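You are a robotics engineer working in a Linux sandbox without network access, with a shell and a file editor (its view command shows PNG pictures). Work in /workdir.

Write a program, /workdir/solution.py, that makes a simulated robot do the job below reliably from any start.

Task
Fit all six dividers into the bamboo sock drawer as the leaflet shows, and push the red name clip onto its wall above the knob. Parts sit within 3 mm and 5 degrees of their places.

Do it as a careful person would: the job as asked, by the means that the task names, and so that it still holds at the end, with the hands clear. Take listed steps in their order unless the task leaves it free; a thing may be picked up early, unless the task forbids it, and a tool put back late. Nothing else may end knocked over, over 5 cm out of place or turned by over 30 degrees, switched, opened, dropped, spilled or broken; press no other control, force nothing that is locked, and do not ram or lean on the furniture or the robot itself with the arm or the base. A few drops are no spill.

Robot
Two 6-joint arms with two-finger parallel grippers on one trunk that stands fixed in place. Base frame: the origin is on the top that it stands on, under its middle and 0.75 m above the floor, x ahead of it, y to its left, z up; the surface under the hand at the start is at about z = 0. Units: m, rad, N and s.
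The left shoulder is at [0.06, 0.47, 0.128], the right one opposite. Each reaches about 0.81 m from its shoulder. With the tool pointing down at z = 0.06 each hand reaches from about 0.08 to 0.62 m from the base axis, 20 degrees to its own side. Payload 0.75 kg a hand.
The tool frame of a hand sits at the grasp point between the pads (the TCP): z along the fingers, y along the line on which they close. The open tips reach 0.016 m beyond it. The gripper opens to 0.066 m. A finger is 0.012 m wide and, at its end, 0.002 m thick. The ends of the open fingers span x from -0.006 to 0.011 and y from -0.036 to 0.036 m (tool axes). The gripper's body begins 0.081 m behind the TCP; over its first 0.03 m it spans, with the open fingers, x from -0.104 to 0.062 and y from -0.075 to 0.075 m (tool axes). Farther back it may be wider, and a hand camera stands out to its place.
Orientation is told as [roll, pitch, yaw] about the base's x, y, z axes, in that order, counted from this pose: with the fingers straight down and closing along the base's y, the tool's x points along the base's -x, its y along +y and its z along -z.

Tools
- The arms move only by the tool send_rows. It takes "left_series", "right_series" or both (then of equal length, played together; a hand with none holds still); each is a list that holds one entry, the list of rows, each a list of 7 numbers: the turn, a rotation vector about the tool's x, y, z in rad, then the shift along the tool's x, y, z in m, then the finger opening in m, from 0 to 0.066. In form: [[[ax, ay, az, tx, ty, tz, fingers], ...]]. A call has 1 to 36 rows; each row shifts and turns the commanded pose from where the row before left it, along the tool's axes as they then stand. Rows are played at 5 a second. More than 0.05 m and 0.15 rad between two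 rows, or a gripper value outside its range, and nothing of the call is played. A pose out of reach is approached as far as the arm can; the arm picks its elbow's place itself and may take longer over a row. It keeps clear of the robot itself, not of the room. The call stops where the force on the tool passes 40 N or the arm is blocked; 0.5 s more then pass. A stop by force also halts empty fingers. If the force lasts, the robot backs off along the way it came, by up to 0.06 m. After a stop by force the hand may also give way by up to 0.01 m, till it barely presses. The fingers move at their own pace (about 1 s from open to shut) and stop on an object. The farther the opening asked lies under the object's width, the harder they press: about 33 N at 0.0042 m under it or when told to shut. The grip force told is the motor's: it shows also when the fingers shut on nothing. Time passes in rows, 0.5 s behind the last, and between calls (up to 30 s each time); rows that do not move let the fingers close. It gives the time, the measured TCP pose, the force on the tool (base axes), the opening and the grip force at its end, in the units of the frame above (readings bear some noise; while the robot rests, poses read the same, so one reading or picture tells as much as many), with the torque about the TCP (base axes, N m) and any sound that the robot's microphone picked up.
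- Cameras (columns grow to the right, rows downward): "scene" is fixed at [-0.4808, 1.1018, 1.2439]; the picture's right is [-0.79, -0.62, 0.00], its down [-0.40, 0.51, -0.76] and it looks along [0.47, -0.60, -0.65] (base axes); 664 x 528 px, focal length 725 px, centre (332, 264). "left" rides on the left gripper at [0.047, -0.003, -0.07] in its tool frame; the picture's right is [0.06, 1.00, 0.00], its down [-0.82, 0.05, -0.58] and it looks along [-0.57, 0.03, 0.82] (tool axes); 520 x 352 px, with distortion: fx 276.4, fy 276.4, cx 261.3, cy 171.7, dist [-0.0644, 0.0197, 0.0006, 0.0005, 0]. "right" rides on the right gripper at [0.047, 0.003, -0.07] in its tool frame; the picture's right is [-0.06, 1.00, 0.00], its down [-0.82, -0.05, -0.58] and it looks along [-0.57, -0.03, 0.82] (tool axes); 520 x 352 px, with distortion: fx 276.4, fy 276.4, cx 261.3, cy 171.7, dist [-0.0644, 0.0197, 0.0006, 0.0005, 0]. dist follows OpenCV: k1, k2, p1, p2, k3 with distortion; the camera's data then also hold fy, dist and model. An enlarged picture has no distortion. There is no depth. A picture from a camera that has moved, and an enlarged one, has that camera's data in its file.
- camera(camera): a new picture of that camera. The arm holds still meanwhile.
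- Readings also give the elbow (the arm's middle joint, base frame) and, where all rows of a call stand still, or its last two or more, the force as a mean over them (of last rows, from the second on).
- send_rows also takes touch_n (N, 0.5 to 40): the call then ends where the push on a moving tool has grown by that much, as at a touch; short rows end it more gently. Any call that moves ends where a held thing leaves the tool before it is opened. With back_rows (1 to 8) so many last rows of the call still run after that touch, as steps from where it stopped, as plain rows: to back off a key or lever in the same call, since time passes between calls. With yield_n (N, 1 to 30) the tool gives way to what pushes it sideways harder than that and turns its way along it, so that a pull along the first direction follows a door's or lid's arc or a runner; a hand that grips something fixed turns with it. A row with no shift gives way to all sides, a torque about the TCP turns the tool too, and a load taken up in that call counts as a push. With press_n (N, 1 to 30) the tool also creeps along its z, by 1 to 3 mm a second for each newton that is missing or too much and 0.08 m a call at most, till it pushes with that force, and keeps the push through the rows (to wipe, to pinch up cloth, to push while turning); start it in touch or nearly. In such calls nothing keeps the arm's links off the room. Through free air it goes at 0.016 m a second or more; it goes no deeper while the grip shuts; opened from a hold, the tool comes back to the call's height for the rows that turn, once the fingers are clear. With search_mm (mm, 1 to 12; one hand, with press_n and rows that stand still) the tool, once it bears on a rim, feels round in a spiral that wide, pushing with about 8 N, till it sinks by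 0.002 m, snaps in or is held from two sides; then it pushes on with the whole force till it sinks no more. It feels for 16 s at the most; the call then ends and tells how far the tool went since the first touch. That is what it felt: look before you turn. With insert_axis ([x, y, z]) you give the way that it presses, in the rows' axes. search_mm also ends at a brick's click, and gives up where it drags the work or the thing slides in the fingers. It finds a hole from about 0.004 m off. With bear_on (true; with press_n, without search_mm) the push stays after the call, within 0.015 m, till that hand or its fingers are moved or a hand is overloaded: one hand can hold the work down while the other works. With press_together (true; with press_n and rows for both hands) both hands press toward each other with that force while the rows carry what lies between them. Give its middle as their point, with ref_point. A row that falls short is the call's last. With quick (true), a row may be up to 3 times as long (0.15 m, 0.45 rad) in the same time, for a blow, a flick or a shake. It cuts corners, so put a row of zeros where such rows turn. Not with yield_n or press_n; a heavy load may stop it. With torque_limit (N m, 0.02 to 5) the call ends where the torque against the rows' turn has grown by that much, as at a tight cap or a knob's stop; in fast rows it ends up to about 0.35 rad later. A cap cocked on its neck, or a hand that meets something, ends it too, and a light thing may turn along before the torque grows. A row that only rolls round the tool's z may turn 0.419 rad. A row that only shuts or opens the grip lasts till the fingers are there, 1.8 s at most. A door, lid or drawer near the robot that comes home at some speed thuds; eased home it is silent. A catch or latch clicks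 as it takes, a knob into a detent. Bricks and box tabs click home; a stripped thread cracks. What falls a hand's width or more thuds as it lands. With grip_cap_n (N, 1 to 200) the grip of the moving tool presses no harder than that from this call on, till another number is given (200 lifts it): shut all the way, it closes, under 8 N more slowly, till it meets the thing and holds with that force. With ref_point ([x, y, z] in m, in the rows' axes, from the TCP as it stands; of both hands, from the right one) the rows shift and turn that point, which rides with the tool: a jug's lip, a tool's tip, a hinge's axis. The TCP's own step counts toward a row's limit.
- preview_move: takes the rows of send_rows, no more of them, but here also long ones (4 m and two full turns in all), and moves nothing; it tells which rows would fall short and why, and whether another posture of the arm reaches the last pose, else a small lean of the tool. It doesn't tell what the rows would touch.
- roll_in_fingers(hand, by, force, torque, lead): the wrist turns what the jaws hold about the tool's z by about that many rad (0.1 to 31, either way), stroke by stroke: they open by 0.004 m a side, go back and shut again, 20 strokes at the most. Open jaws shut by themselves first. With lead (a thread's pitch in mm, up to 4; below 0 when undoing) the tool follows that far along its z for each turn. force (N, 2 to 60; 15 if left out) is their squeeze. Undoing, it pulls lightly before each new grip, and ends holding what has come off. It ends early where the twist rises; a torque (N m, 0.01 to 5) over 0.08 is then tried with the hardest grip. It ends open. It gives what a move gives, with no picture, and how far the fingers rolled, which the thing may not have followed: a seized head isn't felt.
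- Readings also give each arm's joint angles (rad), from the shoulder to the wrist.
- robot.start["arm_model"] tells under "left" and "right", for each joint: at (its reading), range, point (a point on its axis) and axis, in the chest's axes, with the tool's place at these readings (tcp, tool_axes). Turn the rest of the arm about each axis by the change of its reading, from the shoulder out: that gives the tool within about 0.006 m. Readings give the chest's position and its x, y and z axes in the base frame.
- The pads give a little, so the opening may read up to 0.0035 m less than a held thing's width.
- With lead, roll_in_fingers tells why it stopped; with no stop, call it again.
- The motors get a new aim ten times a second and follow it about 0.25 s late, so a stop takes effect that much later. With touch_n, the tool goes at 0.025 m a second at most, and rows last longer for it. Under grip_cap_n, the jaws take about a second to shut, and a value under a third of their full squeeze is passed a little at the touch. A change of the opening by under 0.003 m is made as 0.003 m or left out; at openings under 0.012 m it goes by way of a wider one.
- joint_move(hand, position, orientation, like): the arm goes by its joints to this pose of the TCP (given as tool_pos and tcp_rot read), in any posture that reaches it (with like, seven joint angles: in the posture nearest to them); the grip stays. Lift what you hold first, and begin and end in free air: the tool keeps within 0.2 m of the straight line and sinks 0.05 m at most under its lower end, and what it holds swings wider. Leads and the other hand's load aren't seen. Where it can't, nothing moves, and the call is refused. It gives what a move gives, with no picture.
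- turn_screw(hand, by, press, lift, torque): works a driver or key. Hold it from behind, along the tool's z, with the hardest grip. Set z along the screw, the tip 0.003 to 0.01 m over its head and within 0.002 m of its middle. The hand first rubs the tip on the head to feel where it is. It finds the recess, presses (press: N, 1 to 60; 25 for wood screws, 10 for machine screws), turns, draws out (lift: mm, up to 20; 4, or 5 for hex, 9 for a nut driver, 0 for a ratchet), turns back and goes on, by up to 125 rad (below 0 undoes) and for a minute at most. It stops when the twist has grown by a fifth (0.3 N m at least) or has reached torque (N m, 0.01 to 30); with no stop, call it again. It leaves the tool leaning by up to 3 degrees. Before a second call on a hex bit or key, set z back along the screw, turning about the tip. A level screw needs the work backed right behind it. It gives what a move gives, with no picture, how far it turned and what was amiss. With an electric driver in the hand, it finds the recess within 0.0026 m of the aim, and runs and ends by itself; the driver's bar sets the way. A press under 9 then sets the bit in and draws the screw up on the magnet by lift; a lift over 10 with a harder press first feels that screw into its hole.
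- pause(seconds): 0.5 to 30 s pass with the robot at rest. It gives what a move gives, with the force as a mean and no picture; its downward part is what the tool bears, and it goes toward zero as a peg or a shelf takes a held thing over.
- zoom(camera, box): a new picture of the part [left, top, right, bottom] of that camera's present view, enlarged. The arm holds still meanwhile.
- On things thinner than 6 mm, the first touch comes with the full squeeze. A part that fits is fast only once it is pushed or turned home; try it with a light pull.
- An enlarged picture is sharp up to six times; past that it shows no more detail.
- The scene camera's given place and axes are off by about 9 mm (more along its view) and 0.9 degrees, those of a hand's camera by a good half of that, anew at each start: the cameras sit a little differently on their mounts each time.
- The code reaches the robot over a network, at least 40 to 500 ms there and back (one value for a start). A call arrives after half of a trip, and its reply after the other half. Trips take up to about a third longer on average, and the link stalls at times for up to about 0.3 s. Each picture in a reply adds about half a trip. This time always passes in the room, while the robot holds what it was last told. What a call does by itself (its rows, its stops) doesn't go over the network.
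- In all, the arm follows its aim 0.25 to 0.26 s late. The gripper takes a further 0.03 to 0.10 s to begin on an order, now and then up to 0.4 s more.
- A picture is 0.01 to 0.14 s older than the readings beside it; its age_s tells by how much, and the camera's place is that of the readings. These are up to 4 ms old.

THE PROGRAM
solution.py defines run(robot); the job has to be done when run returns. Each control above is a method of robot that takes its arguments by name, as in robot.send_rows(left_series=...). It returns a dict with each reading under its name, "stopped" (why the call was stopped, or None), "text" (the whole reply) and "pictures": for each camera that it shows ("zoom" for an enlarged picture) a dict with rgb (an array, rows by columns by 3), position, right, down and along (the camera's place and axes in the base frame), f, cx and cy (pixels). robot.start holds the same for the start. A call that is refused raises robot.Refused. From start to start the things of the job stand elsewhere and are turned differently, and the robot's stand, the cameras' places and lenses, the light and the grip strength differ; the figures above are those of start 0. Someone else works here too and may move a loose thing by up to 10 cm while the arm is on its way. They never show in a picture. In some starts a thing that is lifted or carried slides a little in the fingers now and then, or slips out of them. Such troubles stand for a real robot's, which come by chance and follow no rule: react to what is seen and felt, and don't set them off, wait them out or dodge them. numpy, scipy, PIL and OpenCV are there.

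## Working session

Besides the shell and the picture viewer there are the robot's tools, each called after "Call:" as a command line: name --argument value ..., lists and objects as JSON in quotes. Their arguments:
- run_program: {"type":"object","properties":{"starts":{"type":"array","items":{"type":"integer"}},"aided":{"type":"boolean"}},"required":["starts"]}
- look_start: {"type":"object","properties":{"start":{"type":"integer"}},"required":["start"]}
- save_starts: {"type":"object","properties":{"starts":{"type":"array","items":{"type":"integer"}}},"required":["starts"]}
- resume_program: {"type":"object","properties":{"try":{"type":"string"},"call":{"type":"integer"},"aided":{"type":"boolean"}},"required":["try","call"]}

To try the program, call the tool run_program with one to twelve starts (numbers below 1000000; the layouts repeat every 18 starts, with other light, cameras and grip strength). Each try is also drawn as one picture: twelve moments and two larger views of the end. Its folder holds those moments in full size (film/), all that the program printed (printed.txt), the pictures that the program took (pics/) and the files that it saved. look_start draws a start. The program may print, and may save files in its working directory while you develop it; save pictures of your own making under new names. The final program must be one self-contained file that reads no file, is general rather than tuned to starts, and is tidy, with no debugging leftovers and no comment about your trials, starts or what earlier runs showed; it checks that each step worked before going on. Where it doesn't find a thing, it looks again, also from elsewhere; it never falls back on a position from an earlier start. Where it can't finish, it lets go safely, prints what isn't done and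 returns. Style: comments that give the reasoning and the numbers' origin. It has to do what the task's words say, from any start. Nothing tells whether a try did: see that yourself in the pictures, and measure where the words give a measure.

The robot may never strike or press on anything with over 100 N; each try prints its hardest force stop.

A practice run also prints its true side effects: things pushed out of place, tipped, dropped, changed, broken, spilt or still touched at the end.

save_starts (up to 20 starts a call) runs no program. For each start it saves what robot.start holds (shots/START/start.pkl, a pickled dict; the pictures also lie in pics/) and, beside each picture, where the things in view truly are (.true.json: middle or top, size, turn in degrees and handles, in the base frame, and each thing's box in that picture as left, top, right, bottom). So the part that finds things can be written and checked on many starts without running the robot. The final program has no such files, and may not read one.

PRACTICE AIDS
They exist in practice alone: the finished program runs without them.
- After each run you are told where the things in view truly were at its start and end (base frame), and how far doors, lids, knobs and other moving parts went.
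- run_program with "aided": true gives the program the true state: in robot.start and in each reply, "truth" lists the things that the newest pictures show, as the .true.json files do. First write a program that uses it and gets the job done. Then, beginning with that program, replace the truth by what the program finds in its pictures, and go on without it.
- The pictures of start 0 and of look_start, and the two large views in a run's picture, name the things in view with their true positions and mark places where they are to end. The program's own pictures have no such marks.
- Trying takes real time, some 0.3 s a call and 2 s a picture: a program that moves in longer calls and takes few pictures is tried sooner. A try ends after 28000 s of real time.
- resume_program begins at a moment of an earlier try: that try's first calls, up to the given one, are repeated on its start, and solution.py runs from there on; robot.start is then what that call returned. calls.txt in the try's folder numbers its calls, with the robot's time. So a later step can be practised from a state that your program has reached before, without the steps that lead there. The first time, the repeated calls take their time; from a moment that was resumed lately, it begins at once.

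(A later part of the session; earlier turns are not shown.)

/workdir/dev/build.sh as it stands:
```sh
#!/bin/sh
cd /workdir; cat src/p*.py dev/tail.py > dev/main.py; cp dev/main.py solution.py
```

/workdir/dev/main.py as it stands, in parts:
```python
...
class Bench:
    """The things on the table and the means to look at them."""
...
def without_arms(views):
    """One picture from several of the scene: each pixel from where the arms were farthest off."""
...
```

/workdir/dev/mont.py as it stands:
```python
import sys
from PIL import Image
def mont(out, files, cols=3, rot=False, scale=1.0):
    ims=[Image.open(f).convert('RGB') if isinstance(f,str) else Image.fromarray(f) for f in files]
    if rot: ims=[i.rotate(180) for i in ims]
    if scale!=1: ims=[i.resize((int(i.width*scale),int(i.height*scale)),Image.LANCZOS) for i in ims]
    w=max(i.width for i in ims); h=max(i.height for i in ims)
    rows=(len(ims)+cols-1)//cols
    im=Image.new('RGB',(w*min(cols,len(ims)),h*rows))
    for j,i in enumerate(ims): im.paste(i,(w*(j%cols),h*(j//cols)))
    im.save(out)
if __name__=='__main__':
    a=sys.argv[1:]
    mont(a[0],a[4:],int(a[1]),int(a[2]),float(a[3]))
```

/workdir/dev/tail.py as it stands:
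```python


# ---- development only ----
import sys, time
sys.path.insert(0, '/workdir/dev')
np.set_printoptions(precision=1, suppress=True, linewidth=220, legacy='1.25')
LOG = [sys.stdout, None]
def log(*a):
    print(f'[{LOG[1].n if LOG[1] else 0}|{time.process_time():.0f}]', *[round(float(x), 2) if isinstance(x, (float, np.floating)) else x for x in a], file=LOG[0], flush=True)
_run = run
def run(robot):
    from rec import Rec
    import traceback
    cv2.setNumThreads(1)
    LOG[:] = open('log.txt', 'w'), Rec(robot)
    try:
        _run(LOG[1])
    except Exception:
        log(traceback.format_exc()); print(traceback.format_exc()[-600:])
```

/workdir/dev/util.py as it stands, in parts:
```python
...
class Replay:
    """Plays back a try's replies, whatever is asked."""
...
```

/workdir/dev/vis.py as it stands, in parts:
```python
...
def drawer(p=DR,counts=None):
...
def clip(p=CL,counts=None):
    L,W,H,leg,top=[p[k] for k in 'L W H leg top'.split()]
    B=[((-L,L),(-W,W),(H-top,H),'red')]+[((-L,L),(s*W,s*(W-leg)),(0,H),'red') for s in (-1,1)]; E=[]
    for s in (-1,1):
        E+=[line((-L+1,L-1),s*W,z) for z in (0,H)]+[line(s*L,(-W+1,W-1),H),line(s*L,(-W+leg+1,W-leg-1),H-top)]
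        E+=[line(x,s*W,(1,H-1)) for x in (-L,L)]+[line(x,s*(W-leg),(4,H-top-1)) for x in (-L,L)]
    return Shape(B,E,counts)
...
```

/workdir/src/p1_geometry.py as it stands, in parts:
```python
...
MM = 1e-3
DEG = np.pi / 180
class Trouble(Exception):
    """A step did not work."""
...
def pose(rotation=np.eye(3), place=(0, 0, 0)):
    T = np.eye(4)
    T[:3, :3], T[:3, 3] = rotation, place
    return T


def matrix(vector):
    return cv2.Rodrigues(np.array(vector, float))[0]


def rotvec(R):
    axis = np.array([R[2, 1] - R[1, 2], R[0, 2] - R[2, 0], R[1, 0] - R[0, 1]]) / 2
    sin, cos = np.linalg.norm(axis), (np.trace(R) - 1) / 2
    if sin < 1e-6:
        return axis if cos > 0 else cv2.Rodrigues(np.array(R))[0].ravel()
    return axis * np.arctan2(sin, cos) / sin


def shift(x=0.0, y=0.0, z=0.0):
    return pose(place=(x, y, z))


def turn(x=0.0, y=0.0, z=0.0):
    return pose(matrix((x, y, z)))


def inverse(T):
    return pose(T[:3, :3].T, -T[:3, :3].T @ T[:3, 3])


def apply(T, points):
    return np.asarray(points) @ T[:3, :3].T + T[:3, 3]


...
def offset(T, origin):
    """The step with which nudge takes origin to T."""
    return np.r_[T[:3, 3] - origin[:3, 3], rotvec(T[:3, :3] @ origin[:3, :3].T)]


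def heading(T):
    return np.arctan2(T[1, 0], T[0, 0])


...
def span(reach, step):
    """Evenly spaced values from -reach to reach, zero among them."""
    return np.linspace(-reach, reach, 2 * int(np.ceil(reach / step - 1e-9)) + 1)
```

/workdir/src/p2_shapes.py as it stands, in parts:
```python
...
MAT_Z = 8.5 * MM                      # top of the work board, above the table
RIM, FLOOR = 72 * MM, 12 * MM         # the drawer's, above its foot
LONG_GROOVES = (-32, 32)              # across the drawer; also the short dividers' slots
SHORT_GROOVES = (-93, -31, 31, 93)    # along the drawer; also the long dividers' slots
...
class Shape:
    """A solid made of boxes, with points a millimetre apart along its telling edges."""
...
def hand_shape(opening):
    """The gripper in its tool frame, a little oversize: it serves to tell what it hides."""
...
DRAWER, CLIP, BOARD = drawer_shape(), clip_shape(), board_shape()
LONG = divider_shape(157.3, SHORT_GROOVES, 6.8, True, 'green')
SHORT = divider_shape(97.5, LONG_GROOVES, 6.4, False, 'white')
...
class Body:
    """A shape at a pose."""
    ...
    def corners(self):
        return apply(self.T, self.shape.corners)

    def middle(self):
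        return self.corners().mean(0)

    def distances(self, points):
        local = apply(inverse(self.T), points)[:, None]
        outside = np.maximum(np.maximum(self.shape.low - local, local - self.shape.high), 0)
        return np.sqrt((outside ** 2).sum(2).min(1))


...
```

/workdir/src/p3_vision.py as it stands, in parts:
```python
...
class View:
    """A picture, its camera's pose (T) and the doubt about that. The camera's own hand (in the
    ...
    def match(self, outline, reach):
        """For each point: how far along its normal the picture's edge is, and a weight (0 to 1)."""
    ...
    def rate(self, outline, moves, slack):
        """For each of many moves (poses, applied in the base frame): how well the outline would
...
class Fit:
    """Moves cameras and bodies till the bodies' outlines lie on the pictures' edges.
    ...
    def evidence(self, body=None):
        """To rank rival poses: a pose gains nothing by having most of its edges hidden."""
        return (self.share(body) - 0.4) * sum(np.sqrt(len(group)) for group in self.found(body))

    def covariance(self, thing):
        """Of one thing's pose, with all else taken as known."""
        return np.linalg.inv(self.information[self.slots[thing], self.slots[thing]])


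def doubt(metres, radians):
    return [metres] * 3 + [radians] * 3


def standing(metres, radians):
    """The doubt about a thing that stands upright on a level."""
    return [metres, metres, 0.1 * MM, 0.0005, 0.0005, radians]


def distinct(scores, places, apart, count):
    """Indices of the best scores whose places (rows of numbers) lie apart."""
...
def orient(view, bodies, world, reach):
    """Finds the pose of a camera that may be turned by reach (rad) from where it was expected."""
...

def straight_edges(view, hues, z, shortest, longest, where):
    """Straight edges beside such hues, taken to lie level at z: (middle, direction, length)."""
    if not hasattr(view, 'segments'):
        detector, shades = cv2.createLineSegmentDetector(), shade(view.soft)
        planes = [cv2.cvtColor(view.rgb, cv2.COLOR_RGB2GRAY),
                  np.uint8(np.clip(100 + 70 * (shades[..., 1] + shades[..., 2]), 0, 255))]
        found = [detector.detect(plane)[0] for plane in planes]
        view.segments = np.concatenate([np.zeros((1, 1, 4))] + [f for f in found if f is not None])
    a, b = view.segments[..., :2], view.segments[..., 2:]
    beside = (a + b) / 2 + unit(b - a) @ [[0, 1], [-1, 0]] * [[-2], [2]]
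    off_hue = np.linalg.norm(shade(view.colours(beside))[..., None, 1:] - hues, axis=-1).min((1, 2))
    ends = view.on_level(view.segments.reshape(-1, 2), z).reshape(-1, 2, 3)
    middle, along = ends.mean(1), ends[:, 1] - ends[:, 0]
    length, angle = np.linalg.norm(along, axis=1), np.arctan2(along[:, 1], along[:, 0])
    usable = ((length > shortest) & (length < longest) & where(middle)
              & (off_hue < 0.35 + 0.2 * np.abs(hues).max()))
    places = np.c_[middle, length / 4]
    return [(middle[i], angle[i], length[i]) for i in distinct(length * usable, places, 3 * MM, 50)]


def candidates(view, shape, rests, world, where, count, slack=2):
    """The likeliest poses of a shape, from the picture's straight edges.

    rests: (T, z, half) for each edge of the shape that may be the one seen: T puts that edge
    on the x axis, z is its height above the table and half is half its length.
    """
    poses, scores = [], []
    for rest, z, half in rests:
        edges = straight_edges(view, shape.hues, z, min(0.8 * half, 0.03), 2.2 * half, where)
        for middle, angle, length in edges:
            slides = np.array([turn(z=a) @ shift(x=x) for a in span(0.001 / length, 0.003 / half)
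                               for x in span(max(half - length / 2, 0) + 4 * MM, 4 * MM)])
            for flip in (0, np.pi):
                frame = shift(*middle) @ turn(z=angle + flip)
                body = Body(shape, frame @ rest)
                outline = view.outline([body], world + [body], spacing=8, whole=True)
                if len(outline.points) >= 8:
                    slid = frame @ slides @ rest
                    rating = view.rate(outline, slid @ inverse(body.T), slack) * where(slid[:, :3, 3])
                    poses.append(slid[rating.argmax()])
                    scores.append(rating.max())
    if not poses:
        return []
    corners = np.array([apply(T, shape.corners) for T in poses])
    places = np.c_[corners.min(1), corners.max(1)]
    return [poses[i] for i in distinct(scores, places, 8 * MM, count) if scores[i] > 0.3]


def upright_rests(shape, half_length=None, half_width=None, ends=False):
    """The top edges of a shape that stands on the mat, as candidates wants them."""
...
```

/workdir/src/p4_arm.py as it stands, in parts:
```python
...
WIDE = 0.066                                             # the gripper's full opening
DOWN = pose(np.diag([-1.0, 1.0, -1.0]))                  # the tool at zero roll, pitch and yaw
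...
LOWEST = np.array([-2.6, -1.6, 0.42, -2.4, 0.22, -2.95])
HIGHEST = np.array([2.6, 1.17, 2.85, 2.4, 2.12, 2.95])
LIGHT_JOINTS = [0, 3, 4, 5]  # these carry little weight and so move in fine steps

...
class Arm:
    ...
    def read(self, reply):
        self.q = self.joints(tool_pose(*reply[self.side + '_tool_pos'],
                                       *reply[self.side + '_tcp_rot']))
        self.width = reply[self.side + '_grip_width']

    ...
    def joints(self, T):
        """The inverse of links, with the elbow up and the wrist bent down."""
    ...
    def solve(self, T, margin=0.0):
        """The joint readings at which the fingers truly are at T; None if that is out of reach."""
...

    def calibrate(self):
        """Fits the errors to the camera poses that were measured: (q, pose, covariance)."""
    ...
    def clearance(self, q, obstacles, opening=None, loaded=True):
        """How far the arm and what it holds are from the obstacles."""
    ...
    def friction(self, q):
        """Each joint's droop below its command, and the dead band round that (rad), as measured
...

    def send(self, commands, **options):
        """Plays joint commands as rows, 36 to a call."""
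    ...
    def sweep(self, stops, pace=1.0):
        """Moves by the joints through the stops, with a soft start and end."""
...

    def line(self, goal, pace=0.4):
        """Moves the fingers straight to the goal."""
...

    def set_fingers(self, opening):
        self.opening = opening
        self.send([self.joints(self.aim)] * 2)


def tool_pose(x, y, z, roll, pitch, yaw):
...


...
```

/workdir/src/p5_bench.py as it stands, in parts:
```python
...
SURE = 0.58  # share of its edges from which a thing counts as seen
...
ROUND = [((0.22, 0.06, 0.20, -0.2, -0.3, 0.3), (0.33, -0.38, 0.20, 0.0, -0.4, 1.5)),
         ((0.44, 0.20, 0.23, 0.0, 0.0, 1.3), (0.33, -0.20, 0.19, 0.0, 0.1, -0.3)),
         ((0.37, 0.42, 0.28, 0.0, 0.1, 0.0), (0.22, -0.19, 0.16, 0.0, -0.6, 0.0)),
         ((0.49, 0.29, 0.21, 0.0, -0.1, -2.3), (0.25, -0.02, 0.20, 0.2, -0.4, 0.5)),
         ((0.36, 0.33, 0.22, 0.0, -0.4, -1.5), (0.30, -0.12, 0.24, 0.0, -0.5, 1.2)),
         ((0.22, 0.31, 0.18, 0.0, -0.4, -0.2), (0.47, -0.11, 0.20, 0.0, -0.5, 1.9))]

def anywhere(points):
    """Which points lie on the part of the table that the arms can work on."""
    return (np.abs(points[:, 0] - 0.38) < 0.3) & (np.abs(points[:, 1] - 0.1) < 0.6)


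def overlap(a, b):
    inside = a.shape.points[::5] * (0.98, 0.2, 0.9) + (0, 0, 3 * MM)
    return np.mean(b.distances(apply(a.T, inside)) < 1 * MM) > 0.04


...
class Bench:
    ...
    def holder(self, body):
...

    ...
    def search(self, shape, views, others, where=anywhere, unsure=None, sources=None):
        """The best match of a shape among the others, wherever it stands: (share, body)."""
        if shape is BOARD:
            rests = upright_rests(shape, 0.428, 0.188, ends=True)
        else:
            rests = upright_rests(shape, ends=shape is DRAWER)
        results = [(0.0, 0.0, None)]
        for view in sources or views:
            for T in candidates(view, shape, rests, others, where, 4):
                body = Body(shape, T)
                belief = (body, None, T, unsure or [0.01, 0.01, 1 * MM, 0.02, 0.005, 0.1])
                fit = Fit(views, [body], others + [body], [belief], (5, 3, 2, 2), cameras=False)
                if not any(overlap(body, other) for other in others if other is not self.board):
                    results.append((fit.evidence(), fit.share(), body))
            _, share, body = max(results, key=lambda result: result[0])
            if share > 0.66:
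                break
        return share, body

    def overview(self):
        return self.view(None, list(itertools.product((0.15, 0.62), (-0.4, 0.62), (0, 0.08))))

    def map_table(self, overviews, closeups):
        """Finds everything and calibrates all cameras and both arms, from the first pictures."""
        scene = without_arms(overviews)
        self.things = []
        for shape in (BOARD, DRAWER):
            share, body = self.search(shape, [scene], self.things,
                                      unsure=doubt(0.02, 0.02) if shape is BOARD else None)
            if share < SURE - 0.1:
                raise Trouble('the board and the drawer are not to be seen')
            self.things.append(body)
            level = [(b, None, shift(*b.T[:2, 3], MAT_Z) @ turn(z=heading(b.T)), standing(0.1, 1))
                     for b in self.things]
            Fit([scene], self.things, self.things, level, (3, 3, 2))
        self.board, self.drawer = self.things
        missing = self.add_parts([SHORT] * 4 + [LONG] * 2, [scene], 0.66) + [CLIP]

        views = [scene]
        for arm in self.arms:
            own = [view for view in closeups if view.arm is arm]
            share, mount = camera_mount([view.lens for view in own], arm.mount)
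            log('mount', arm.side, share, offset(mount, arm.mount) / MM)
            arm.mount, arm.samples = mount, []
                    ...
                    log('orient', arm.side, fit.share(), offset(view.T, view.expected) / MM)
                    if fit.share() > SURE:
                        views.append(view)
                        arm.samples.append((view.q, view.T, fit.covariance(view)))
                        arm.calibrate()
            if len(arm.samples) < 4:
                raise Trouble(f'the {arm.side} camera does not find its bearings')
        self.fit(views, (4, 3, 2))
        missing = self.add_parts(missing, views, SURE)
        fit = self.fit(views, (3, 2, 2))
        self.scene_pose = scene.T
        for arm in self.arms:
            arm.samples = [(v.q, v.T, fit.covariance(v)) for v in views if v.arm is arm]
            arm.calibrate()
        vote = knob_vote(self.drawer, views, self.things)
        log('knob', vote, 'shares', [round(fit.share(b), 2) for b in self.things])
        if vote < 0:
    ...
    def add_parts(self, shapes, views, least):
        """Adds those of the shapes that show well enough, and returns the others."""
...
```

```bash
cd /workdir; python - <<'E'
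p='src/p5_bench.py'; s=open(p).read()
s=s.replace('''        for shape in (BOARD, DRAWER):
            share, body = self.search(shape, [scene], self.things,
                                      unsure=doubt(0.02, 0.02) if shape is BOARD else None)
''','''        for shape in (DRAWER, BOARD):  # that these lie level tells the camera's height and tilt
            where = near(self.things[0].T, 0.25) if self.things else anywhere
            share, body = self.search(shape, [scene], self.things, where, doubt(0.02, 0.02))
''').replace("self.board, self.drawer = self.things","self.drawer, self.board = self.things")
s=s.replace('''def overlap(''','''def near(T, reach):
    return lambda points: np.linalg.norm(points[:, :2] - T[:2, 3], axis=1) < reach


def overlap(''')
s=s.replace("missing = self.add_parts(missing, views, SURE)","missing = self.add_parts(missing, views, SURE - 0.1)")
s=s.replace('''    def overview(self):''','''    def refind(self, body, views):
        """Looks for a body that is not quite, or not at all, where it was thought to be."""
        others, start = [thing for thing in self.things if thing is not body], body.T
        steps = np.array(list(itertools.product(span(0.02, 2 * MM), span(3 * MM, 3 * MM),
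                                                span(0.02, 2 * MM), span(0.3, 0.02))))
        turns = {angle: start @ turn(y=angle) for angle in np.unique(steps[:, 3])}
        poses = np.array([turns[angle] for angle in steps[:, 3]])
        poses[:, :3, 3] = apply(start, steps[:, :3])
        outlines = [view.outline([body], self.things) for view in views]
        scores = sum(view.rate(outline, poses @ inverse(start), slack=2) * len(outline.points) ** 0.5
                     for view, outline in zip(views, outlines))
        guesses = [start] + list(poses[distinct(scores, steps * (1, 1, 1, 0.1), 5 * MM, 4)])
        if not self.holder(body):
            found = self.search(body.shape, views, others, near(start, 0.16))[1]
            if found:
                guesses.append(found.T @ turn(z=np.pi * (found.T[:3, 0] @ start[:3, 0] < 0)))
        results = []
        for body.T in guesses:
            belief = (body, None, body.T, self.belief(body, [])[3])
            fit = Fit(views, [body], self.things, [belief], (5, 3, 2, 2), cameras=False)
            results.append((fit.evidence(), fit.share(), body.T))
        _, share, T = max(results, key=lambda result: result[0])
        log('refind', [round(r[1], 2) for r in results], offset(T, start) / MM)
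        body.T = T if share > SURE - 0.1 else start
        self.note(body, views)

    def note(self, body, views):
        """Keeps a body's new pose relative to the hand or the drawer that it goes with."""
        arm = self.holder(body)
        if arm:
            own = [view.T @ inverse(arm.mount) for view in views if view.arm is arm]
            arm.grip = inverse(own[0] if own else arm.tool()) @ body.T
        elif body in self.seats:
            self.seats[body] = inverse(self.drawer.T) @ body.T
        elif body is self.drawer:
            for part, seat in self.seats.items():
                part.T = body.T @ seat

    def look(self, targets, arms, points=None):
        """Measures the targets with the scene camera and these arms'; returns those not seen."""
        if points is None:
            points = np.concatenate([body.corners() for body in targets])
        views = [self.view(arm, points) for arm in [None, *arms]]
        before = [(body, body.T) for body in self.things]
        fit = self.fit(views)
        log('look', [round(fit.share(b), 2) for b in targets], [round(fit.share(view=v), 2) for v in views])
        lost = [body for body in targets if fit.share(body) < SURE + 0.1]
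        if lost:
            for body, T in before:
                body.T = T
            resting = [body for body in self.things if not self.holder(body)]
            for view in views:
                view.T = view.expected
                if view.arm and orient(view, resting, self.things, 0.02).share() < SURE - 0.1:
                    view.T = view.expected
            for body in lost:
                self.refind(body, views)
            fit = self.fit(views, (5, 3, 2, 2))
            log('again', [round(fit.share(b), 2) for b in targets], [round(fit.share(view=v), 2) for v in views])
        for body in self.things:
            if body is not self.drawer:
                self.note(body, views)
        for view in views[1:]:
            arm = view.arm
            arm.bias = np.zeros(6)
            arm.bias = offset(view.T @ inverse(arm.mount), arm.tool())
            log('  bias', arm.side, arm.bias / MM)
            if fit.share(view=view) > SURE:
                arm.samples = [s for s in arm.samples if np.abs(s[0] - arm.q).max() > 0.15]
                arm.samples.append((arm.q, view.T, fit.covariance(view)))
        show(self, views)
        return [body for body in targets if fit.share(body) < SURE]

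    def overview(self):''')
open(p,'w').write(s)
p='src/p3_vision.py'; s=open(p).read()
s=s.replace("def straight_edges(view, hues, z, shortest, longest, where):","def straight_edges(view, hues, z, shortest, longest, where):")
s=s.replace('''    usable = ((length > shortest) & (length < longest) & where(middle)
''','''    usable = ((length > shortest) & (length < longest) & where(middle, 0.55 * longest)
''')
s=s.replace("where(slid[:, :3, 3])","where(slid[:, :3, 3], 0)")
open(p,'w').write(s)
p='src/p5_bench.py'; s=open(p).read()
s=s.replace("def anywhere(points):","def anywhere(points, _):").replace("lambda points: np.linalg.norm(points[:, :2] - T[:2, 3], axis=1) < reach","lambda points, more: np.linalg.norm(points[:, :2] - T[:2, 3], axis=1) < reach + more")
open(p,'w').write(s)
p='src/p4_arm.py'; s=open(p).read()
s=s.replace('''    def set_fingers(self''','''    def push_down(self, force):
        """Presses straight down for a moment, by bending each joint's spring as that needs."""
        here = self.tool()
        sinks = np.array([here[2, 3] - self.tool(self.q + 1e-4 * axis)[2, 3]
                          for axis in np.eye(6)]) / 1e-4
        rest, bend = self.q - self.friction(self.q)[0], force * sinks / STIFFNESS
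        r = self.send([rest + t * bend for t in (0.2, 0.4, 0.6, 0.8, 1, 1, 1)])
        log('push', force, r.get(self.side + '_mean force'), offset(self.tool(), here) / MM)
        self.send([self.q - self.friction(self.q)[0] + t * bend for t in (0.6, 0.3, 0)])

    def set_fingers(self''')
s=s.replace('''LIGHT_JOINTS =''','''STIFFNESS = np.array([43, 265, 227, 10, 37, 10])  # N m / rad
LIGHT_JOINTS =''')
open(p,'w').write(s)
E
cat > src/p6_job.py <<'E'


# ---------------------------------------------------------------------------------------------
# The job
# ---------------------------------------------------------------------------------------------

UP = 0.06  # how far a hand stands off, along its fingers, before and after a grip
NARROW = 0.026  # how much wider than a part the fingers open beside its neighbours


def box(x, y, z, T=np.eye(4)):
    return Body(Shape([(x, y, z, 'dark')]), T)


def top_grips(shape, places, tilts, leans=(0,)):
    """Grips on a standing part's top, across its thickness, as the part's pose in the tool frame.

    The fingertips reach 22 mm down a divider and 14 mm down the clip.
    """
    height = shape.height + (2 if shape is CLIP else -6) * MM
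    choices = sorted(itertools.product(places, tilts, leans, (0, np.pi)),
                     key=lambda c: places.index(c[0]) + tilts.index(c[1]) + 2 * leans.index(c[2]))
    return [inverse(turn(z=flip) @ shift(x * MM, 0, height) @ turn(y=tilt * DEG)
                    @ turn(x=lean * DEG) @ DOWN) for x, tilt, lean, flip in choices]


def width_in(shape, grip):
    return np.ptp(apply(grip, shape.corners)[:, 1])


def ends_off(part, goal):
    """How far the part's two lower ends are from the goal's, in the goal's axes."""
    ends = np.outer((-1, 1), (part.shape.half_length, 0, 0))
    return apply(inverse(goal) @ part.T, ends) - ends


class Job(Bench):
    """Moves the arms among the things, and does the leaflet's steps."""

    def other(self, arm):
        return self.arms[arm is self.arms[0]]

    # -- Getting about ------------------------------------------------------------------------

    def surroundings(self):
        """What stands round the board is not mapped but kept out of: the table, the mast behind,
        the leaflet leaning back ahead, the clear box on the left, odds and ends on the right."""
        board = shift(*self.board.T[:2, 3])
        return [box((-900, 900), (-900, 900), (-200, 8.5)), box((-400, 65), (-65, 65), (0, 600)),
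                box((0, 300), (-350, 350), (0, 320), board @ shift(x=0.21) @ turn(y=28 * DEG)),
                box((-220, 400), (458, 900), (0, 235), board),
                box((-250, 400), (-900, -600), (0, 60), board),
                box((0, 400), (-900, -760), (0, 320), board)]

    def obstacles(self, arm, but=None, other_arm=True):
        bodies = [b for b in self.things if b not in (self.board, arm.load, but)]
        return self.surroundings() + bodies + (self.other(arm).bodies() if other_arm else [])

    def route(self, arm, goal):
        """Joint positions through which the arm gets to the goal with 15 mm to spare."""
        obstacles = self.obstacles(arm)
        ends = [arm.clearance(q, obstacles) for q in (arm.q, goal)]
        if ends[1] < 0:
            return None

        def free(a, b):
            count = int(np.abs((b - a) * (1, 1, 1, 0.5, 0.5, 0.4)).max() / 0.04) + 2
            for q in np.linspace(a, b, count)[np.argsort(np.arange(count) * 0.618 % 1)]:
                # Near an end that is itself in a tight spot, less has to do.
                need = min([0.015] + [gap - MM + 0.05 * np.abs(q - end).max()
                                      for gap, end in zip(ends, (arm.q, goal))])
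                if arm.clearance(q, obstacles) < need:
                    return False
            return True

        def raised(q, height):
            above = arm.solve(shift(z=height) @ arm.tool(q))
            return q - (0, 2 * height, 0, 0, 0, 0) if above is None else above

        random = np.random.default_rng(0)
        routes = [[goal]] + [[raised(arm.q, h), raised(goal, h), goal] for h in (0.04, 0.08, 0.14)]
        for spread in np.linspace(0.1, 0.7, 120):
            via = np.clip((arm.q + goal) / 2 + random.normal(0, spread, 6), LOWEST, HIGHEST)
            routes.append([raised(arm.q, 0.04), via, raised(goal, 0.04), goal])
        return next((stops for stops in routes
                     if all(free(a, b) for a, b in zip([arm.q] + stops, stops))), None)

    def travel(self, arm, T):
        goal, other = arm.solve(T, margin=-0.02), self.other(arm)
        if goal is None:
            raise Trouble(f'the {arm.side} arm does not reach')
        stops = self.route(arm, goal)
        if stops is None and not other.load:
            self.park(other)
            stops = self.route(arm, goal)
        if stops is None:
            raise Trouble(f'no free way for the {arm.side} arm')
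        log('travel', arm.side, len(stops), T[:3, 3] / MM)
        arm.sweep(stops, 0.8 if arm.load else 1)

    def park(self, arm):
        """Draws an arm back, high over its own end of the board."""
        side = np.sign(arm.shoulder[1])
        stops = self.route(arm, arm.joints(tool_pose(0.24, 0.33 * side, 0.22, 0, 0, -0.6 * side)))
        if stops:
            arm.sweep(stops)

    def watch(self, arm, body):
        """Sends a free hand to where its camera shows the most of a body's edges."""
        focus, choices = body.middle(), []
        bearing = np.arctan2(*(focus - arm.shoulder)[1::-1])
        # The body is to appear 10 degrees short of the fingertips, where nothing hides it.
        eye = inverse(shift(*arm.mount[:3, 3]) @ turn(y=-17 * DEG))
        for swing, dip, far in itertools.product(span(1.2, 0.4), (30, 45, 60), (0.22, 0.3, 0.38, 0.46)):
            T = (shift(*focus) @ turn(z=bearing + swing) @ turn(y=(dip - 90) * DEG) @ DOWN
                 @ shift(z=-far) @ eye)
            q = arm.solve(T, margin=0.03)
            if q is not None and arm.clearance(q, self.obstacles(arm)) > 0.025:
                choices.append((T, q))
        view = View(arm.lens, None, None, self.other(arm).bodies(),
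                    Body(hand_shape(WIDE), inverse(arm.mount)))

        def worth(choice):
            view.T = choice[0] @ arm.mount
            outline = view.outline([body, self.drawer], self.things, spacing=3)
            counts = np.bincount(3 * outline.owner + outline.axis, minlength=6)
            return np.sqrt(counts) @ (1, 1, 1, 0.3, 0.3, 0.3) - 1.5 * np.abs(choice[1] - arm.q).max()

        if not choices:
            raise Trouble(f'the {arm.side} hand has nowhere to watch from')
        arm.opening = WIDE
        self.travel(arm, max(choices, key=worth)[0])

    # -- Planning grips -----------------------------------------------------------------------

    def can(self, arm, part, T, grip, lift=0.0):
        """The joints with which the arm can grip the part at T, come and go, and lift it."""
        tool = T @ inverse(grip)
        qs = [arm.solve(P, 0.03) for P in (tool, tool @ shift(z=-UP), shift(z=lift) @ tool)]
        if any(q is None for q in qs) or np.ptp(qs, axis=0).max() > 1:
            return None
        obstacles = self.obstacles(arm, but=part, other_arm=False)
        opening = min(width_in(part.shape, grip) + NARROW, WIDE)
        clear = all(arm.clearance(q, obstacles, opening, loaded=False) > 2 * MM for q in qs)
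        return qs[0] if clear else None

    def meeting(self, giver, given, taker, taken, part):
        """Where in the air a part can pass from one hand to the other with the least ado."""
        choices = []
        for x, y, z, yaw in itertools.product((0.3, 0.38), (-0.06, 0.02, 0.1), (0.13, 0.18),
                                              np.arange(-6, 6) * np.pi / 6):
            T = shift(x, y, z) @ turn(z=yaw)
            qs = [arm.solve(T @ inverse(grip), 0.15) for arm, grip in ((giver, given), (taker, taken))]
            if all(q is not None for q in qs):
                choices.append((np.square(np.array(qs) - (0, 0, 1.5, 0, 1.4, 0)).sum(), T, qs))
        for _, T, qs in sorted(choices, key=lambda choice: choice[0])[:25]:
            if (taker.clearance(qs[1], giver.bodies(qs[0]), WIDE, loaded=False) > 0.012
                    and self.can(giver, part, T, given) is not None
                    and self.can(taker, part, T, taken) is not None):
                return T
        return None

    def plan(self, part, place):
        """The hands and grips by which a part gets to its place: [(arm, grip, meeting pose)]."""
        shape, options = part.shape, []
        leans = (0, -10, 10, -20, 20, -28, 28) if shape is CLIP else (0,)
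        grips = top_grips(shape, (0,), (0, -10, 10, -20, 20, -30, 30, -40, 40), leans)
        for grip, arm in itertools.product(grips, self.arms):
            if self.way_in(arm, part, grip, place) is not None:
                if self.can(arm, part, part.T, grip, 0.09) is not None:
                    return [(arm, grip, None)]
                options.append((arm, grip))
        end = shape.half_length / MM - 25
        for taker, taken in options:
            giver = self.other(taker)
            for given in top_grips(shape, (-end,), (-50, -40, -30)) + top_grips(shape, (end,), (40, 30)):
                if self.can(giver, part, part.T, given, 0.09) is not None:
                    T = self.meeting(giver, given, taker, taken, part)
                    if T is not None:
                        return [(giver, given, None), (taker, taken, T)]
        raise Trouble('no grip takes it to its place')

    def way_in(self, arm, part, grip, place):
        """The place, turned end for end if that suits the arm better; None if out of its reach."""
        ways = [place, place @ turn(z=np.pi)]
        qs = [self.can(arm, part, self.drawer.T @ T, grip, RIM - place[2, 3] + 0.025) for T in ways]
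        usable = [(abs(q[5]), i) for i, q in enumerate(qs) if q is not None]
        return ways[min(usable)[1]] if usable else None

    # -- Handling parts -----------------------------------------------------------------------

    def take(self, arm, part, grip):
        """Grips a part where it stands or where the other hand holds it."""
        giver, width = self.holder(part), width_in(part.shape, grip)
        arm.opening = WIDE
        self.travel(arm, part.T @ inverse(grip) @ shift(z=-UP))
        expected = part.T
        if self.look([part], [arm, giver] if giver else [arm]):
            raise Trouble('it is not to be seen')
        if np.abs(ends_off(part, expected)).max() > 0.02:
            raise Trouble('it has moved')
        goal = part.T @ inverse(grip)
        arm.set_fingers(min(width + NARROW, WIDE))
        arm.line(goal)
        arm.trim(goal, within=0.8 * MM)
        log('at grip', offset(arm.tool(), goal) / MM)
        arm.set_fingers(0.0)
        log('width', arm.width / MM)
        if not width - 4.2 * MM < arm.width < width + 3 * MM:
            self.let_go(arm)
            raise Trouble('the grip missed it')
        arm.load, arm.grip = part, squared(inverse(arm.tool()) @ part.T)
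        self.seats.pop(part, None)
        if giver:
            self.let_go(giver)
        else:
            arm.line(shift(z=0.09) @ arm.tool())

    def let_go(self, arm):
        arm.load = None
        arm.set_fingers(min(arm.width + NARROW, WIDE))
        arm.line(arm.tool() @ shift(z=-UP))

    def insert(self, arm, part, place):
        """Lines a held part up over its place, lowers it in and presses it home."""
        place = self.way_in(arm, part, arm.grip, place)
        if place is None:
            raise Trouble('its place is out of reach')
        entry = RIM - place[2, 3]  # its height above its seat when it reaches the rim

        def goal(height):
            return self.drawer.T @ shift(z=height) @ place

        def go(height):
            arm.line(goal(height) @ inverse(arm.grip), pace=0.2)

        def trim():
            arm.trim(goal(0) @ inverse(arm.grip), arm.grip)

        def measure():
            points = np.r_[part.corners(), apply(goal(0), part.shape.corners * 1.1)]
            if self.look([self.drawer, part], self.arms, np.r_[points + 0.025, points - 0.025]):
                raise Trouble('it is not to be seen over the drawer')
            log('ends', ends_off(part, goal(entry)).ravel() / MM, 'grip', offset(arm.grip, grip0) / MM)
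            return ends_off(part, goal(entry))

        grip0 = arm.grip
        self.travel(arm, goal(entry + 0.025) @ inverse(arm.grip))
        self.watch(self.other(arm), part)
        for _ in range(4):
            measure()
            go(entry + 6 * MM)
            for _ in range(4):
                trim()
                off = measure()
                if np.abs(off[:, :2]).max() < 1 * MM:
                    break
            for height in np.arange(off[:, 2].mean() - 4 * MM, 0, -4 * MM):
                go(entry + height)
                trim()
            go(entry - 7 * MM)
            if measure()[:, 2].max() < -2.5 * MM:
                break
            go(entry + 0.02)
        else:
            raise Trouble('it does not go in')
        go(entry / 2)
        go(-2 * MM)
        for force in (8, 16, 26):
            arm.push_down(force)
            if measure()[:, 2].max() < 1 * MM - entry:
                break
        self.seats[part] = inverse(self.drawer.T) @ part.T
        self.let_go(arm)
        arm.set_fingers(WIDE)
        measure()

    def fit_part(self, part, place):
        for arm in self.arms:
            arm.calibrate()
        for arm, grip, meeting in self.plan(part, place):
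            log('grip', arm.side, rotvec((grip @ DOWN)[:3, :3]) / DEG, inverse(grip)[:3, 3] / MM)
            if meeting is not None:
                giver = self.other(arm)
                self.travel(giver, meeting @ inverse(giver.grip))
            self.take(arm, part, grip)
        self.insert(arm, part, place)

    def survey(self):
        overviews, closeups = [self.overview()], [self.view(arm) for arm in self.arms]
        for poses in ROUND:
            for arm, p in sorted(zip(self.arms, poses), key=lambda pair: -abs(pair[1][1])):
                arm.sweep([arm.joints(tool_pose(*p))])
            overviews.append(self.overview())
            closeups += [self.view(arm) for arm in self.arms]
        return self.map_table(overviews, closeups)

    def work(self):
        self.survey()
        places = [(LONG, shift(0, y * MM, FLOOR)) for y in LONG_GROOVES]
        places += [(SHORT, shift(x * MM, 0, FLOOR) @ turn(z=np.pi / 2)) for x in SHORT_GROOVES]
        places.append((CLIP, shift(0, -99.5 * MM, RIM - 23 * MM)))
        for shape, place in places:
            loose = [b for b in self.things if b.shape is shape and b not in self.seats]
            part = min(loose, key=lambda b: np.linalg.norm(b.middle() - self.drawer.middle()))
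            log('=== part', shape.half_length, place[:3, 3] / MM)
            self.fit_part(part, place)
        for arm in self.arms:
            self.park(arm)


def squared(grip):
    """A part's pose in the tool frame once the pads have centred it and turned it parallel."""
    across = grip[:3, np.abs(grip[1, :3]).argmax()]
    T = pose(matrix(np.cross(across * np.sign(across[1]), (0, 1, 0)))) @ grip
    return shift(y=-T[1, 3]) @ T


def run(robot):
    job = JOB[0] = Job(robot)
    job.work()
E
cat >> dev/tail.py <<'E'
JOB = [None]
def draw(view, bodies, world):
    im = view.rgb.copy(); o = view.outline(bodies, world)
    if len(o.points):
        gap, w = view.match(o, 2)
        for p, g, a in zip(o.pixels, gap, w): cv2.circle(im, tuple(np.round(p).astype(int)), 0 if a > 0 and abs(g) < 1 else 1, (0, 0, 255) if a > 0 and abs(g) < 1 else (255, 0, 255), -1)
    return im
def show(bench, views):
    import os
    d = getattr(LOG[1], '__dict__', {}).get('d', '.') + '/looks'; os.makedirs(d, exist_ok=True)
    ims = [draw(v, bench.things, bench.things) for v in views]
    side = np.zeros((706, 520, 3), np.uint8)
    for i, im in enumerate(ims[1:3]): side[353 * i:353 * i + im.shape[0], :im.shape[1]] = im[::-1, ::-1]
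    cv2.imwrite(f'{d}/{LOG[1].n:03d}.jpg', np.hstack([np.pad(ims[0], ((0, 706 - len(ims[0])), (0, 0), (0, 0))), side])[..., ::-1], [cv2.IMWRITE_JPEG_QUALITY, 92])
E
sh dev/build.sh; python - <<'E'
import sys; sys.path.insert(0,'/workdir/dev')
from util import *
R=Replay('008_start7'); j=Job(R); j.survey()
places = [(LONG, shift(0, y * MM, FLOOR)) for y in LONG_GROOVES]+[(SHORT, shift(x * MM, 0, FLOOR) @ turn(z=np.pi / 2)) for x in SHORT_GROOVES]+[(CLIP, shift(0, -99.5 * MM, RIM - 23 * MM))]
for shape,place in places:
    part=[b for b in j.things if b.shape is shape][0]
    for arm,grip,m in j.plan(part,place): log(arm.side,np.arccos(-grip[2,2])/DEG,inverse(grip)[:3,3],m is not None and (m[:3,3],heading(m)))
E
```

```text
Traceback (most recent call last):
  File "<stdin>", line 3, in <module>
  File "/workdir/dev/main.py", line 1476, in survey
    return self.map_table(overviews, closeups)
           ~~~~~~~~~~~~~~^^^^^^^^^^^^^^^^^^^^^
  File "/workdir/dev/main.py", line 1112, in map_table
    raise Trouble('the board and the drawer are not to be seen')
main.Trouble: the board and the drawer are not to be seen
```

```bash
cd /workdir; wc -l src/*; cat > dev/t8.py <<'E'
from util import *
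R=Replay(sys.argv[1])
def mt(self,overviews,closeups):
    scene=without_arms(overviews); ims=[]
    for T in candidates(scene,DRAWER,upright_rests(DRAWER, ends=True),[],anywhere,4):
      for re in ((5,3,2,2),(8,6,4,3,2,2)):
        b=Body(DRAWER,T); f=Fit([scene],[b],[b],[(b,None,T,doubt(.02,.02))],re,cameras=False); print(T[:3,3],heading(T),b.T[:3,3],f.share(),f.evidence(),[(len(g),g.mean().round(2)) for g in f.found()]); ims.append(draw(scene,[b],[b],2)[150:700,400:1200])
    mont('pics/m.png',ims[:2],2)
Bench.map_table=mt
Job(R).survey()
E
python dev/t8.py 008_start7
```

```text
   86 src/p1_geometry.py
  189 src/p2_shapes.py
  375 src/p3_vision.py
  245 src/p4_arm.py
  285 src/p5_bench.py
  321 src/p6_job.py
 1501 total
[0.39 0.06 0.01] -0.09016122014195917 [0.4  0.05 0.  ] 0.7504027175381035 12.37876481740377 [(226, 0.76), (107, 0.58), (99, 0.9)]
[0.39 0.06 0.01] -0.09016122014195917 [0.4  0.05 0.  ] 0.7520601284750099 12.437316589884034 [(226, 0.77), (107, 0.58), (99, 0.9)]
[0.39 0.06 0.01] 3.1275466299475236 [ 0.4   0.05 -0.  ] 0.7515580508134776 12.356531924450303 [(225, 0.77), (104, 0.58), (99, 0.9)]
[0.39 0.06 0.01] 3.1275466299475236 [ 0.4   0.05 -0.  ] 0.7509480719331771 12.334577354621484 [(225, 0.77), (105, 0.58), (98, 0.9)]
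[0.45 0.11 0.01] 1.5067035796210024 [0.46 0.11 0.  ] 0.3696752871116458 -1.0793456699344344 [(185, 0.24), (145, 0.47), (99, 0.43)]
[0.45 0.11 0.01] 1.5067035796210024 [0.46 0.11 0.  ] 0.3687208864529881 -1.1144638882230107 [(186, 0.25), (145, 0.47), (99, 0.42)]
[0.38 0.05 0.01] 0.0712365465845816 [ 0.39  0.05 -0.  ] 0.6027158575537692 6.830398520320896 [(228, 0.82), (82, 0.21), (91, 0.63)]
[0.38 0.05 0.01] 0.0712365465845816 [ 0.4   0.05 -0.  ] 0.7697310749629201 12.877053417183191 [(226, 0.79), (102, 0.62), (94, 0.89)]
```

View /workdir/pics/m.png

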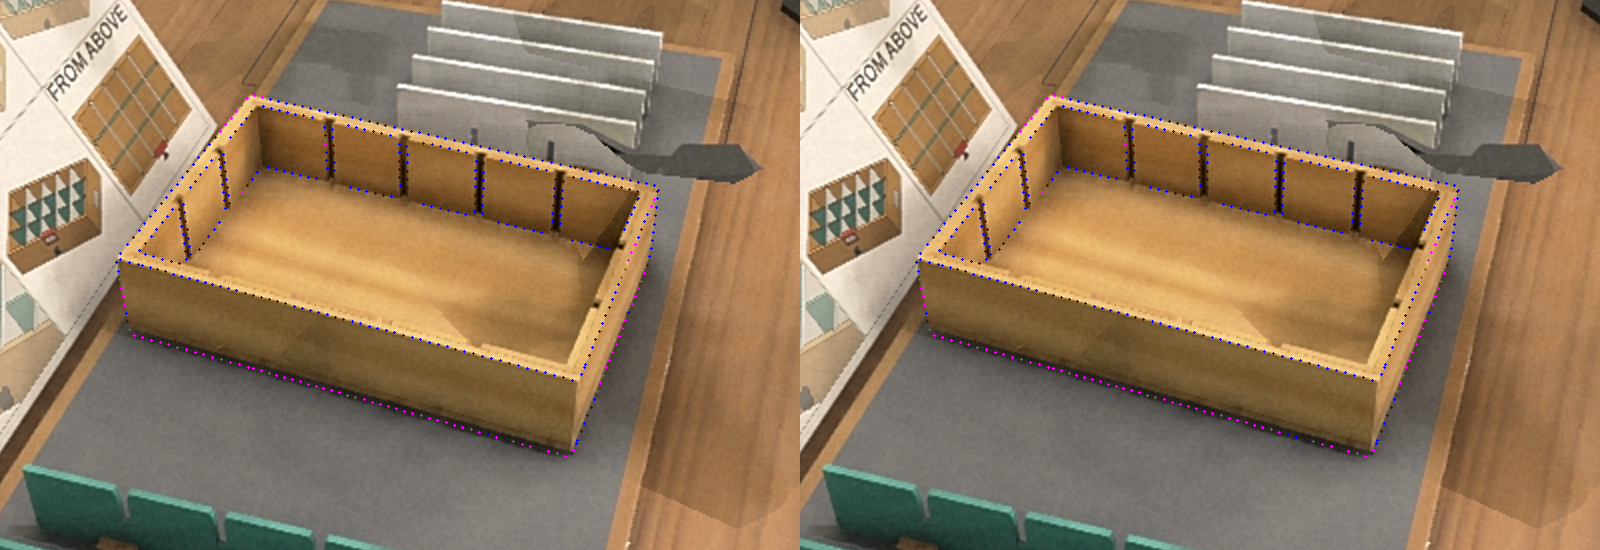

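```bash
cd /workdir; cat > dev/t8.py <<'E'
from util import *
R=Replay(sys.argv[1])
def mt(self,overviews,closeups):
    scene=without_arms(overviews); ims=[]
    sh,d=self.search(DRAWER,[scene],[],anywhere,doubt(.02,.02)); print(sh,d.T)
    level = [(b, None, shift(*b.T[:2, 3], MAT_Z) @ turn(z=heading(b.T)), standing(0.1, 1)) for b in [d]]
    f=Fit([scene],[d],[d],level,(3,3,2)); print(f.share(),offset(scene.T,scene.expected)/MM)
    for T in candidates(scene,BOARD,upright_rests(BOARD, 0.428, 0.188, ends=True),[d],near(d.T,.25),4):
      for re in ((5,3,2,2),(10,8,6,4,3,2,2)):
        b=Body(BOARD,T); f=Fit([scene],[b],[b,d],[(b,None,T,doubt(.02,.02))],re,cameras=False); print(T[:3,3]/MM,heading(T),b.T[:3,3]/MM,f.share(),f.evidence(),[(len(g),g.sum().round(2)) for g in f.found()]); ims.append(draw(scene,[b],[b,d],2))
    mont('pics/m.png',ims[:1],2)
Bench.map_table=mt
Job(R).survey()
E
python dev/t8.py 008_start7
```

```text
0.7504027175381035 [[ 1.    0.08  0.    0.4 ]
 [-0.08  1.    0.01  0.05]
 [ 0.   -0.01  1.    0.  ]
 [ 0.    0.    0.    1.  ]]
0.7620046586707752 [-0.01 -0.11 15.87 10.61 -1.09 -0.06]
[393.67  61.02   8.5 ] -1.5656697690782553 [393.96  55.93   5.07] 0.629861189765917 5.471191187865387 [(176, 164.42), (111, 27.38), (0, 0.0)]
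[393.67  61.02   8.5 ] -1.5656697690782553 [393.96  55.93   5.08] 0.6297452686289907 5.468432015238271 [(176, 164.41), (111, 27.36), (0, 0.0)]
[393.73 100.54   8.5 ] -1.567641107297128 [393.44  99.32   7.66] 0.7336911423177724 7.486185022239682 [(179, 166.27), (82, 36.51), (0, 0.0)]
[393.73 100.54   8.5 ] -1.567641107297128 [393.44  99.33   7.68] 0.7337373921991601 7.4872226139687275 [(179, 166.28), (82, 36.52), (0, 0.0)]
[394.78  99.97   8.5 ] 1.5807260021219405 [393.43  99.35   7.69] 0.7286921119760618 7.3863011020897105 [(180, 166.98), (82, 35.58), (0, 0.0)]
[394.78  99.97   8.5 ] 1.5807260021219405 [393.43  99.34   7.69] 0.7296407816795599 7.407619411295068 [(180, 167.19), (82, 35.63), (0, 0.0)]
[392.95  71.25   8.5 ] -1.568449519130748 [393.49  65.7    8.54] 0.5855431943339394 4.369743626578657 [(177, 164.47), (105, 14.63), (0, 0.0)]
[392.95  71.25   8.5 ] -1.568449519130748 [393.53  99.35   8.03] 0.6784361257983764 6.277655056744137 [(182, 166.95), (82, 26.45), (0, 0.0)]
```

```bash
cd /workdir; python - <<'E'
p='src/p5_bench.py'; s=open(p).read()
s=s.replace("for other in others if other is not self.board):","for other in others):")
s=s.replace("    return np.mean(b.distances(apply(a.T, inside)) < 1 * MM) > 0.04","    return BOARD not in (a.shape, b.shape) and np.mean(b.distances(apply(a.T, inside)) < MM) > 0.04")
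open(p,'w').write(s)
E
sh dev/build.sh; cat > dev/t9.py <<'E'
from util import *
R=Replay(sys.argv[1]); j=Job(R); j.survey()
places = [(LONG, shift(0, y * MM, FLOOR)) for y in LONG_GROOVES]+[(SHORT, shift(x * MM, 0, FLOOR) @ turn(z=np.pi / 2)) for x in SHORT_GROOVES]+[(CLIP, shift(0, -99.5 * MM, RIM - 23 * MM))]
for shape,place in places:
    part=[b for b in j.things if b.shape is shape][0]
    try:
        for arm,grip,m in j.plan(part,place): log(arm.side,np.arccos(-grip[2,2])/DEG,inverse(grip)[:3,3],m is not None and (m[:3,3],heading(m)))
    except Trouble as e: log(e)
E
python dev/t9.py 008_start7 | grep -v orient & python dev/t9.py 008_start0 | grep -v orient > /tmp/o; wait; cat /tmp/o
```

```text
[34|5] add 0.1 0.97
[34|5] add 0.1 0.98
[34|5] add 0.1 0.97
[34|6] add 0.1 0.9
[34|6] add 0.16 0.86
[34|7] add 0.16 0.72
[34|7] mount left 1.0 [-4.1  -5.01  2.44  1.45 -1.81 -6.91]
[34|14] mount right 1.0 [ 0.25 -3.67  2.66  3.11  0.16 -1.69]
[34|23] add 0.02 0.66
[34|25] knob 0.64 shares [0.8, 0.96, 0.91, 0.93, 0.95, 0.94, 0.75, 0.79, 0.65]
[34|25] left 0.0 [0.   0.   0.05] False
[34|25] left 0.0 [0.   0.   0.05] False
[34|25] right 20.0 [0.   0.   0.05] False
[34|25] right 20.0 [0.   0.   0.05] False
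[34|25] right 30.0 [-0.    0.    0.05] False
[34|26] right 50.0 [-0.07  0.    0.05] False
[34|26] left 20.0 [-0.    0.    0.05] (array([0.38, 0.1 , 0.13]), 1.0471975511965976)
[34|26] left 14.11 [ 0.   -0.    0.03] False
[34|5] add 0.1 0.89
[34|5] add 0.1 0.93
[34|5] add 0.1 0.95
[34|5] add 0.1 0.97
[34|6] add 0.16 0.82
[34|6] add 0.16 0.68
[34|7] mount left 1.0 [ 2.02  5.79 -6.42  0.59 -1.81 -3.23]
[34|14] mount right 0.97 [-6.92 -4.44  6.29  6.26 -0.07 -7.41]
[34|24] add 0.02 0.54
[34|26] knob 0.61 shares [0.82, 0.95, 0.84, 0.9, 0.88, 0.89, 0.72, 0.76, 0.55]
[34|26] left 0.0 [0.   0.   0.05] False
[34|27] left 0.0 [0.   0.   0.05] False
[34|27] right 30.0 [-0.    0.    0.05] False
[34|27] right 40.0 [-0.07  0.    0.05] False
[34|27] left 0.0 [0.   0.   0.05] (array([0.38, 0.1 , 0.13]), 0.5235987755982988)
[34|27] right 40.0 [-0.07  0.    0.05] False
[34|27] left 0.0 [0.   0.   0.05] (array([0.38, 0.1 , 0.13]), 0.5235987755982988)
[34|27] right 40.0 [-0.07  0.    0.05] False
[34|27] left 0.0 [0.   0.   0.05] (array([0.38, 0.1 , 0.13]), 0.5235987755982988)
[34|27] left 10.0 [0.   0.   0.03] False
```

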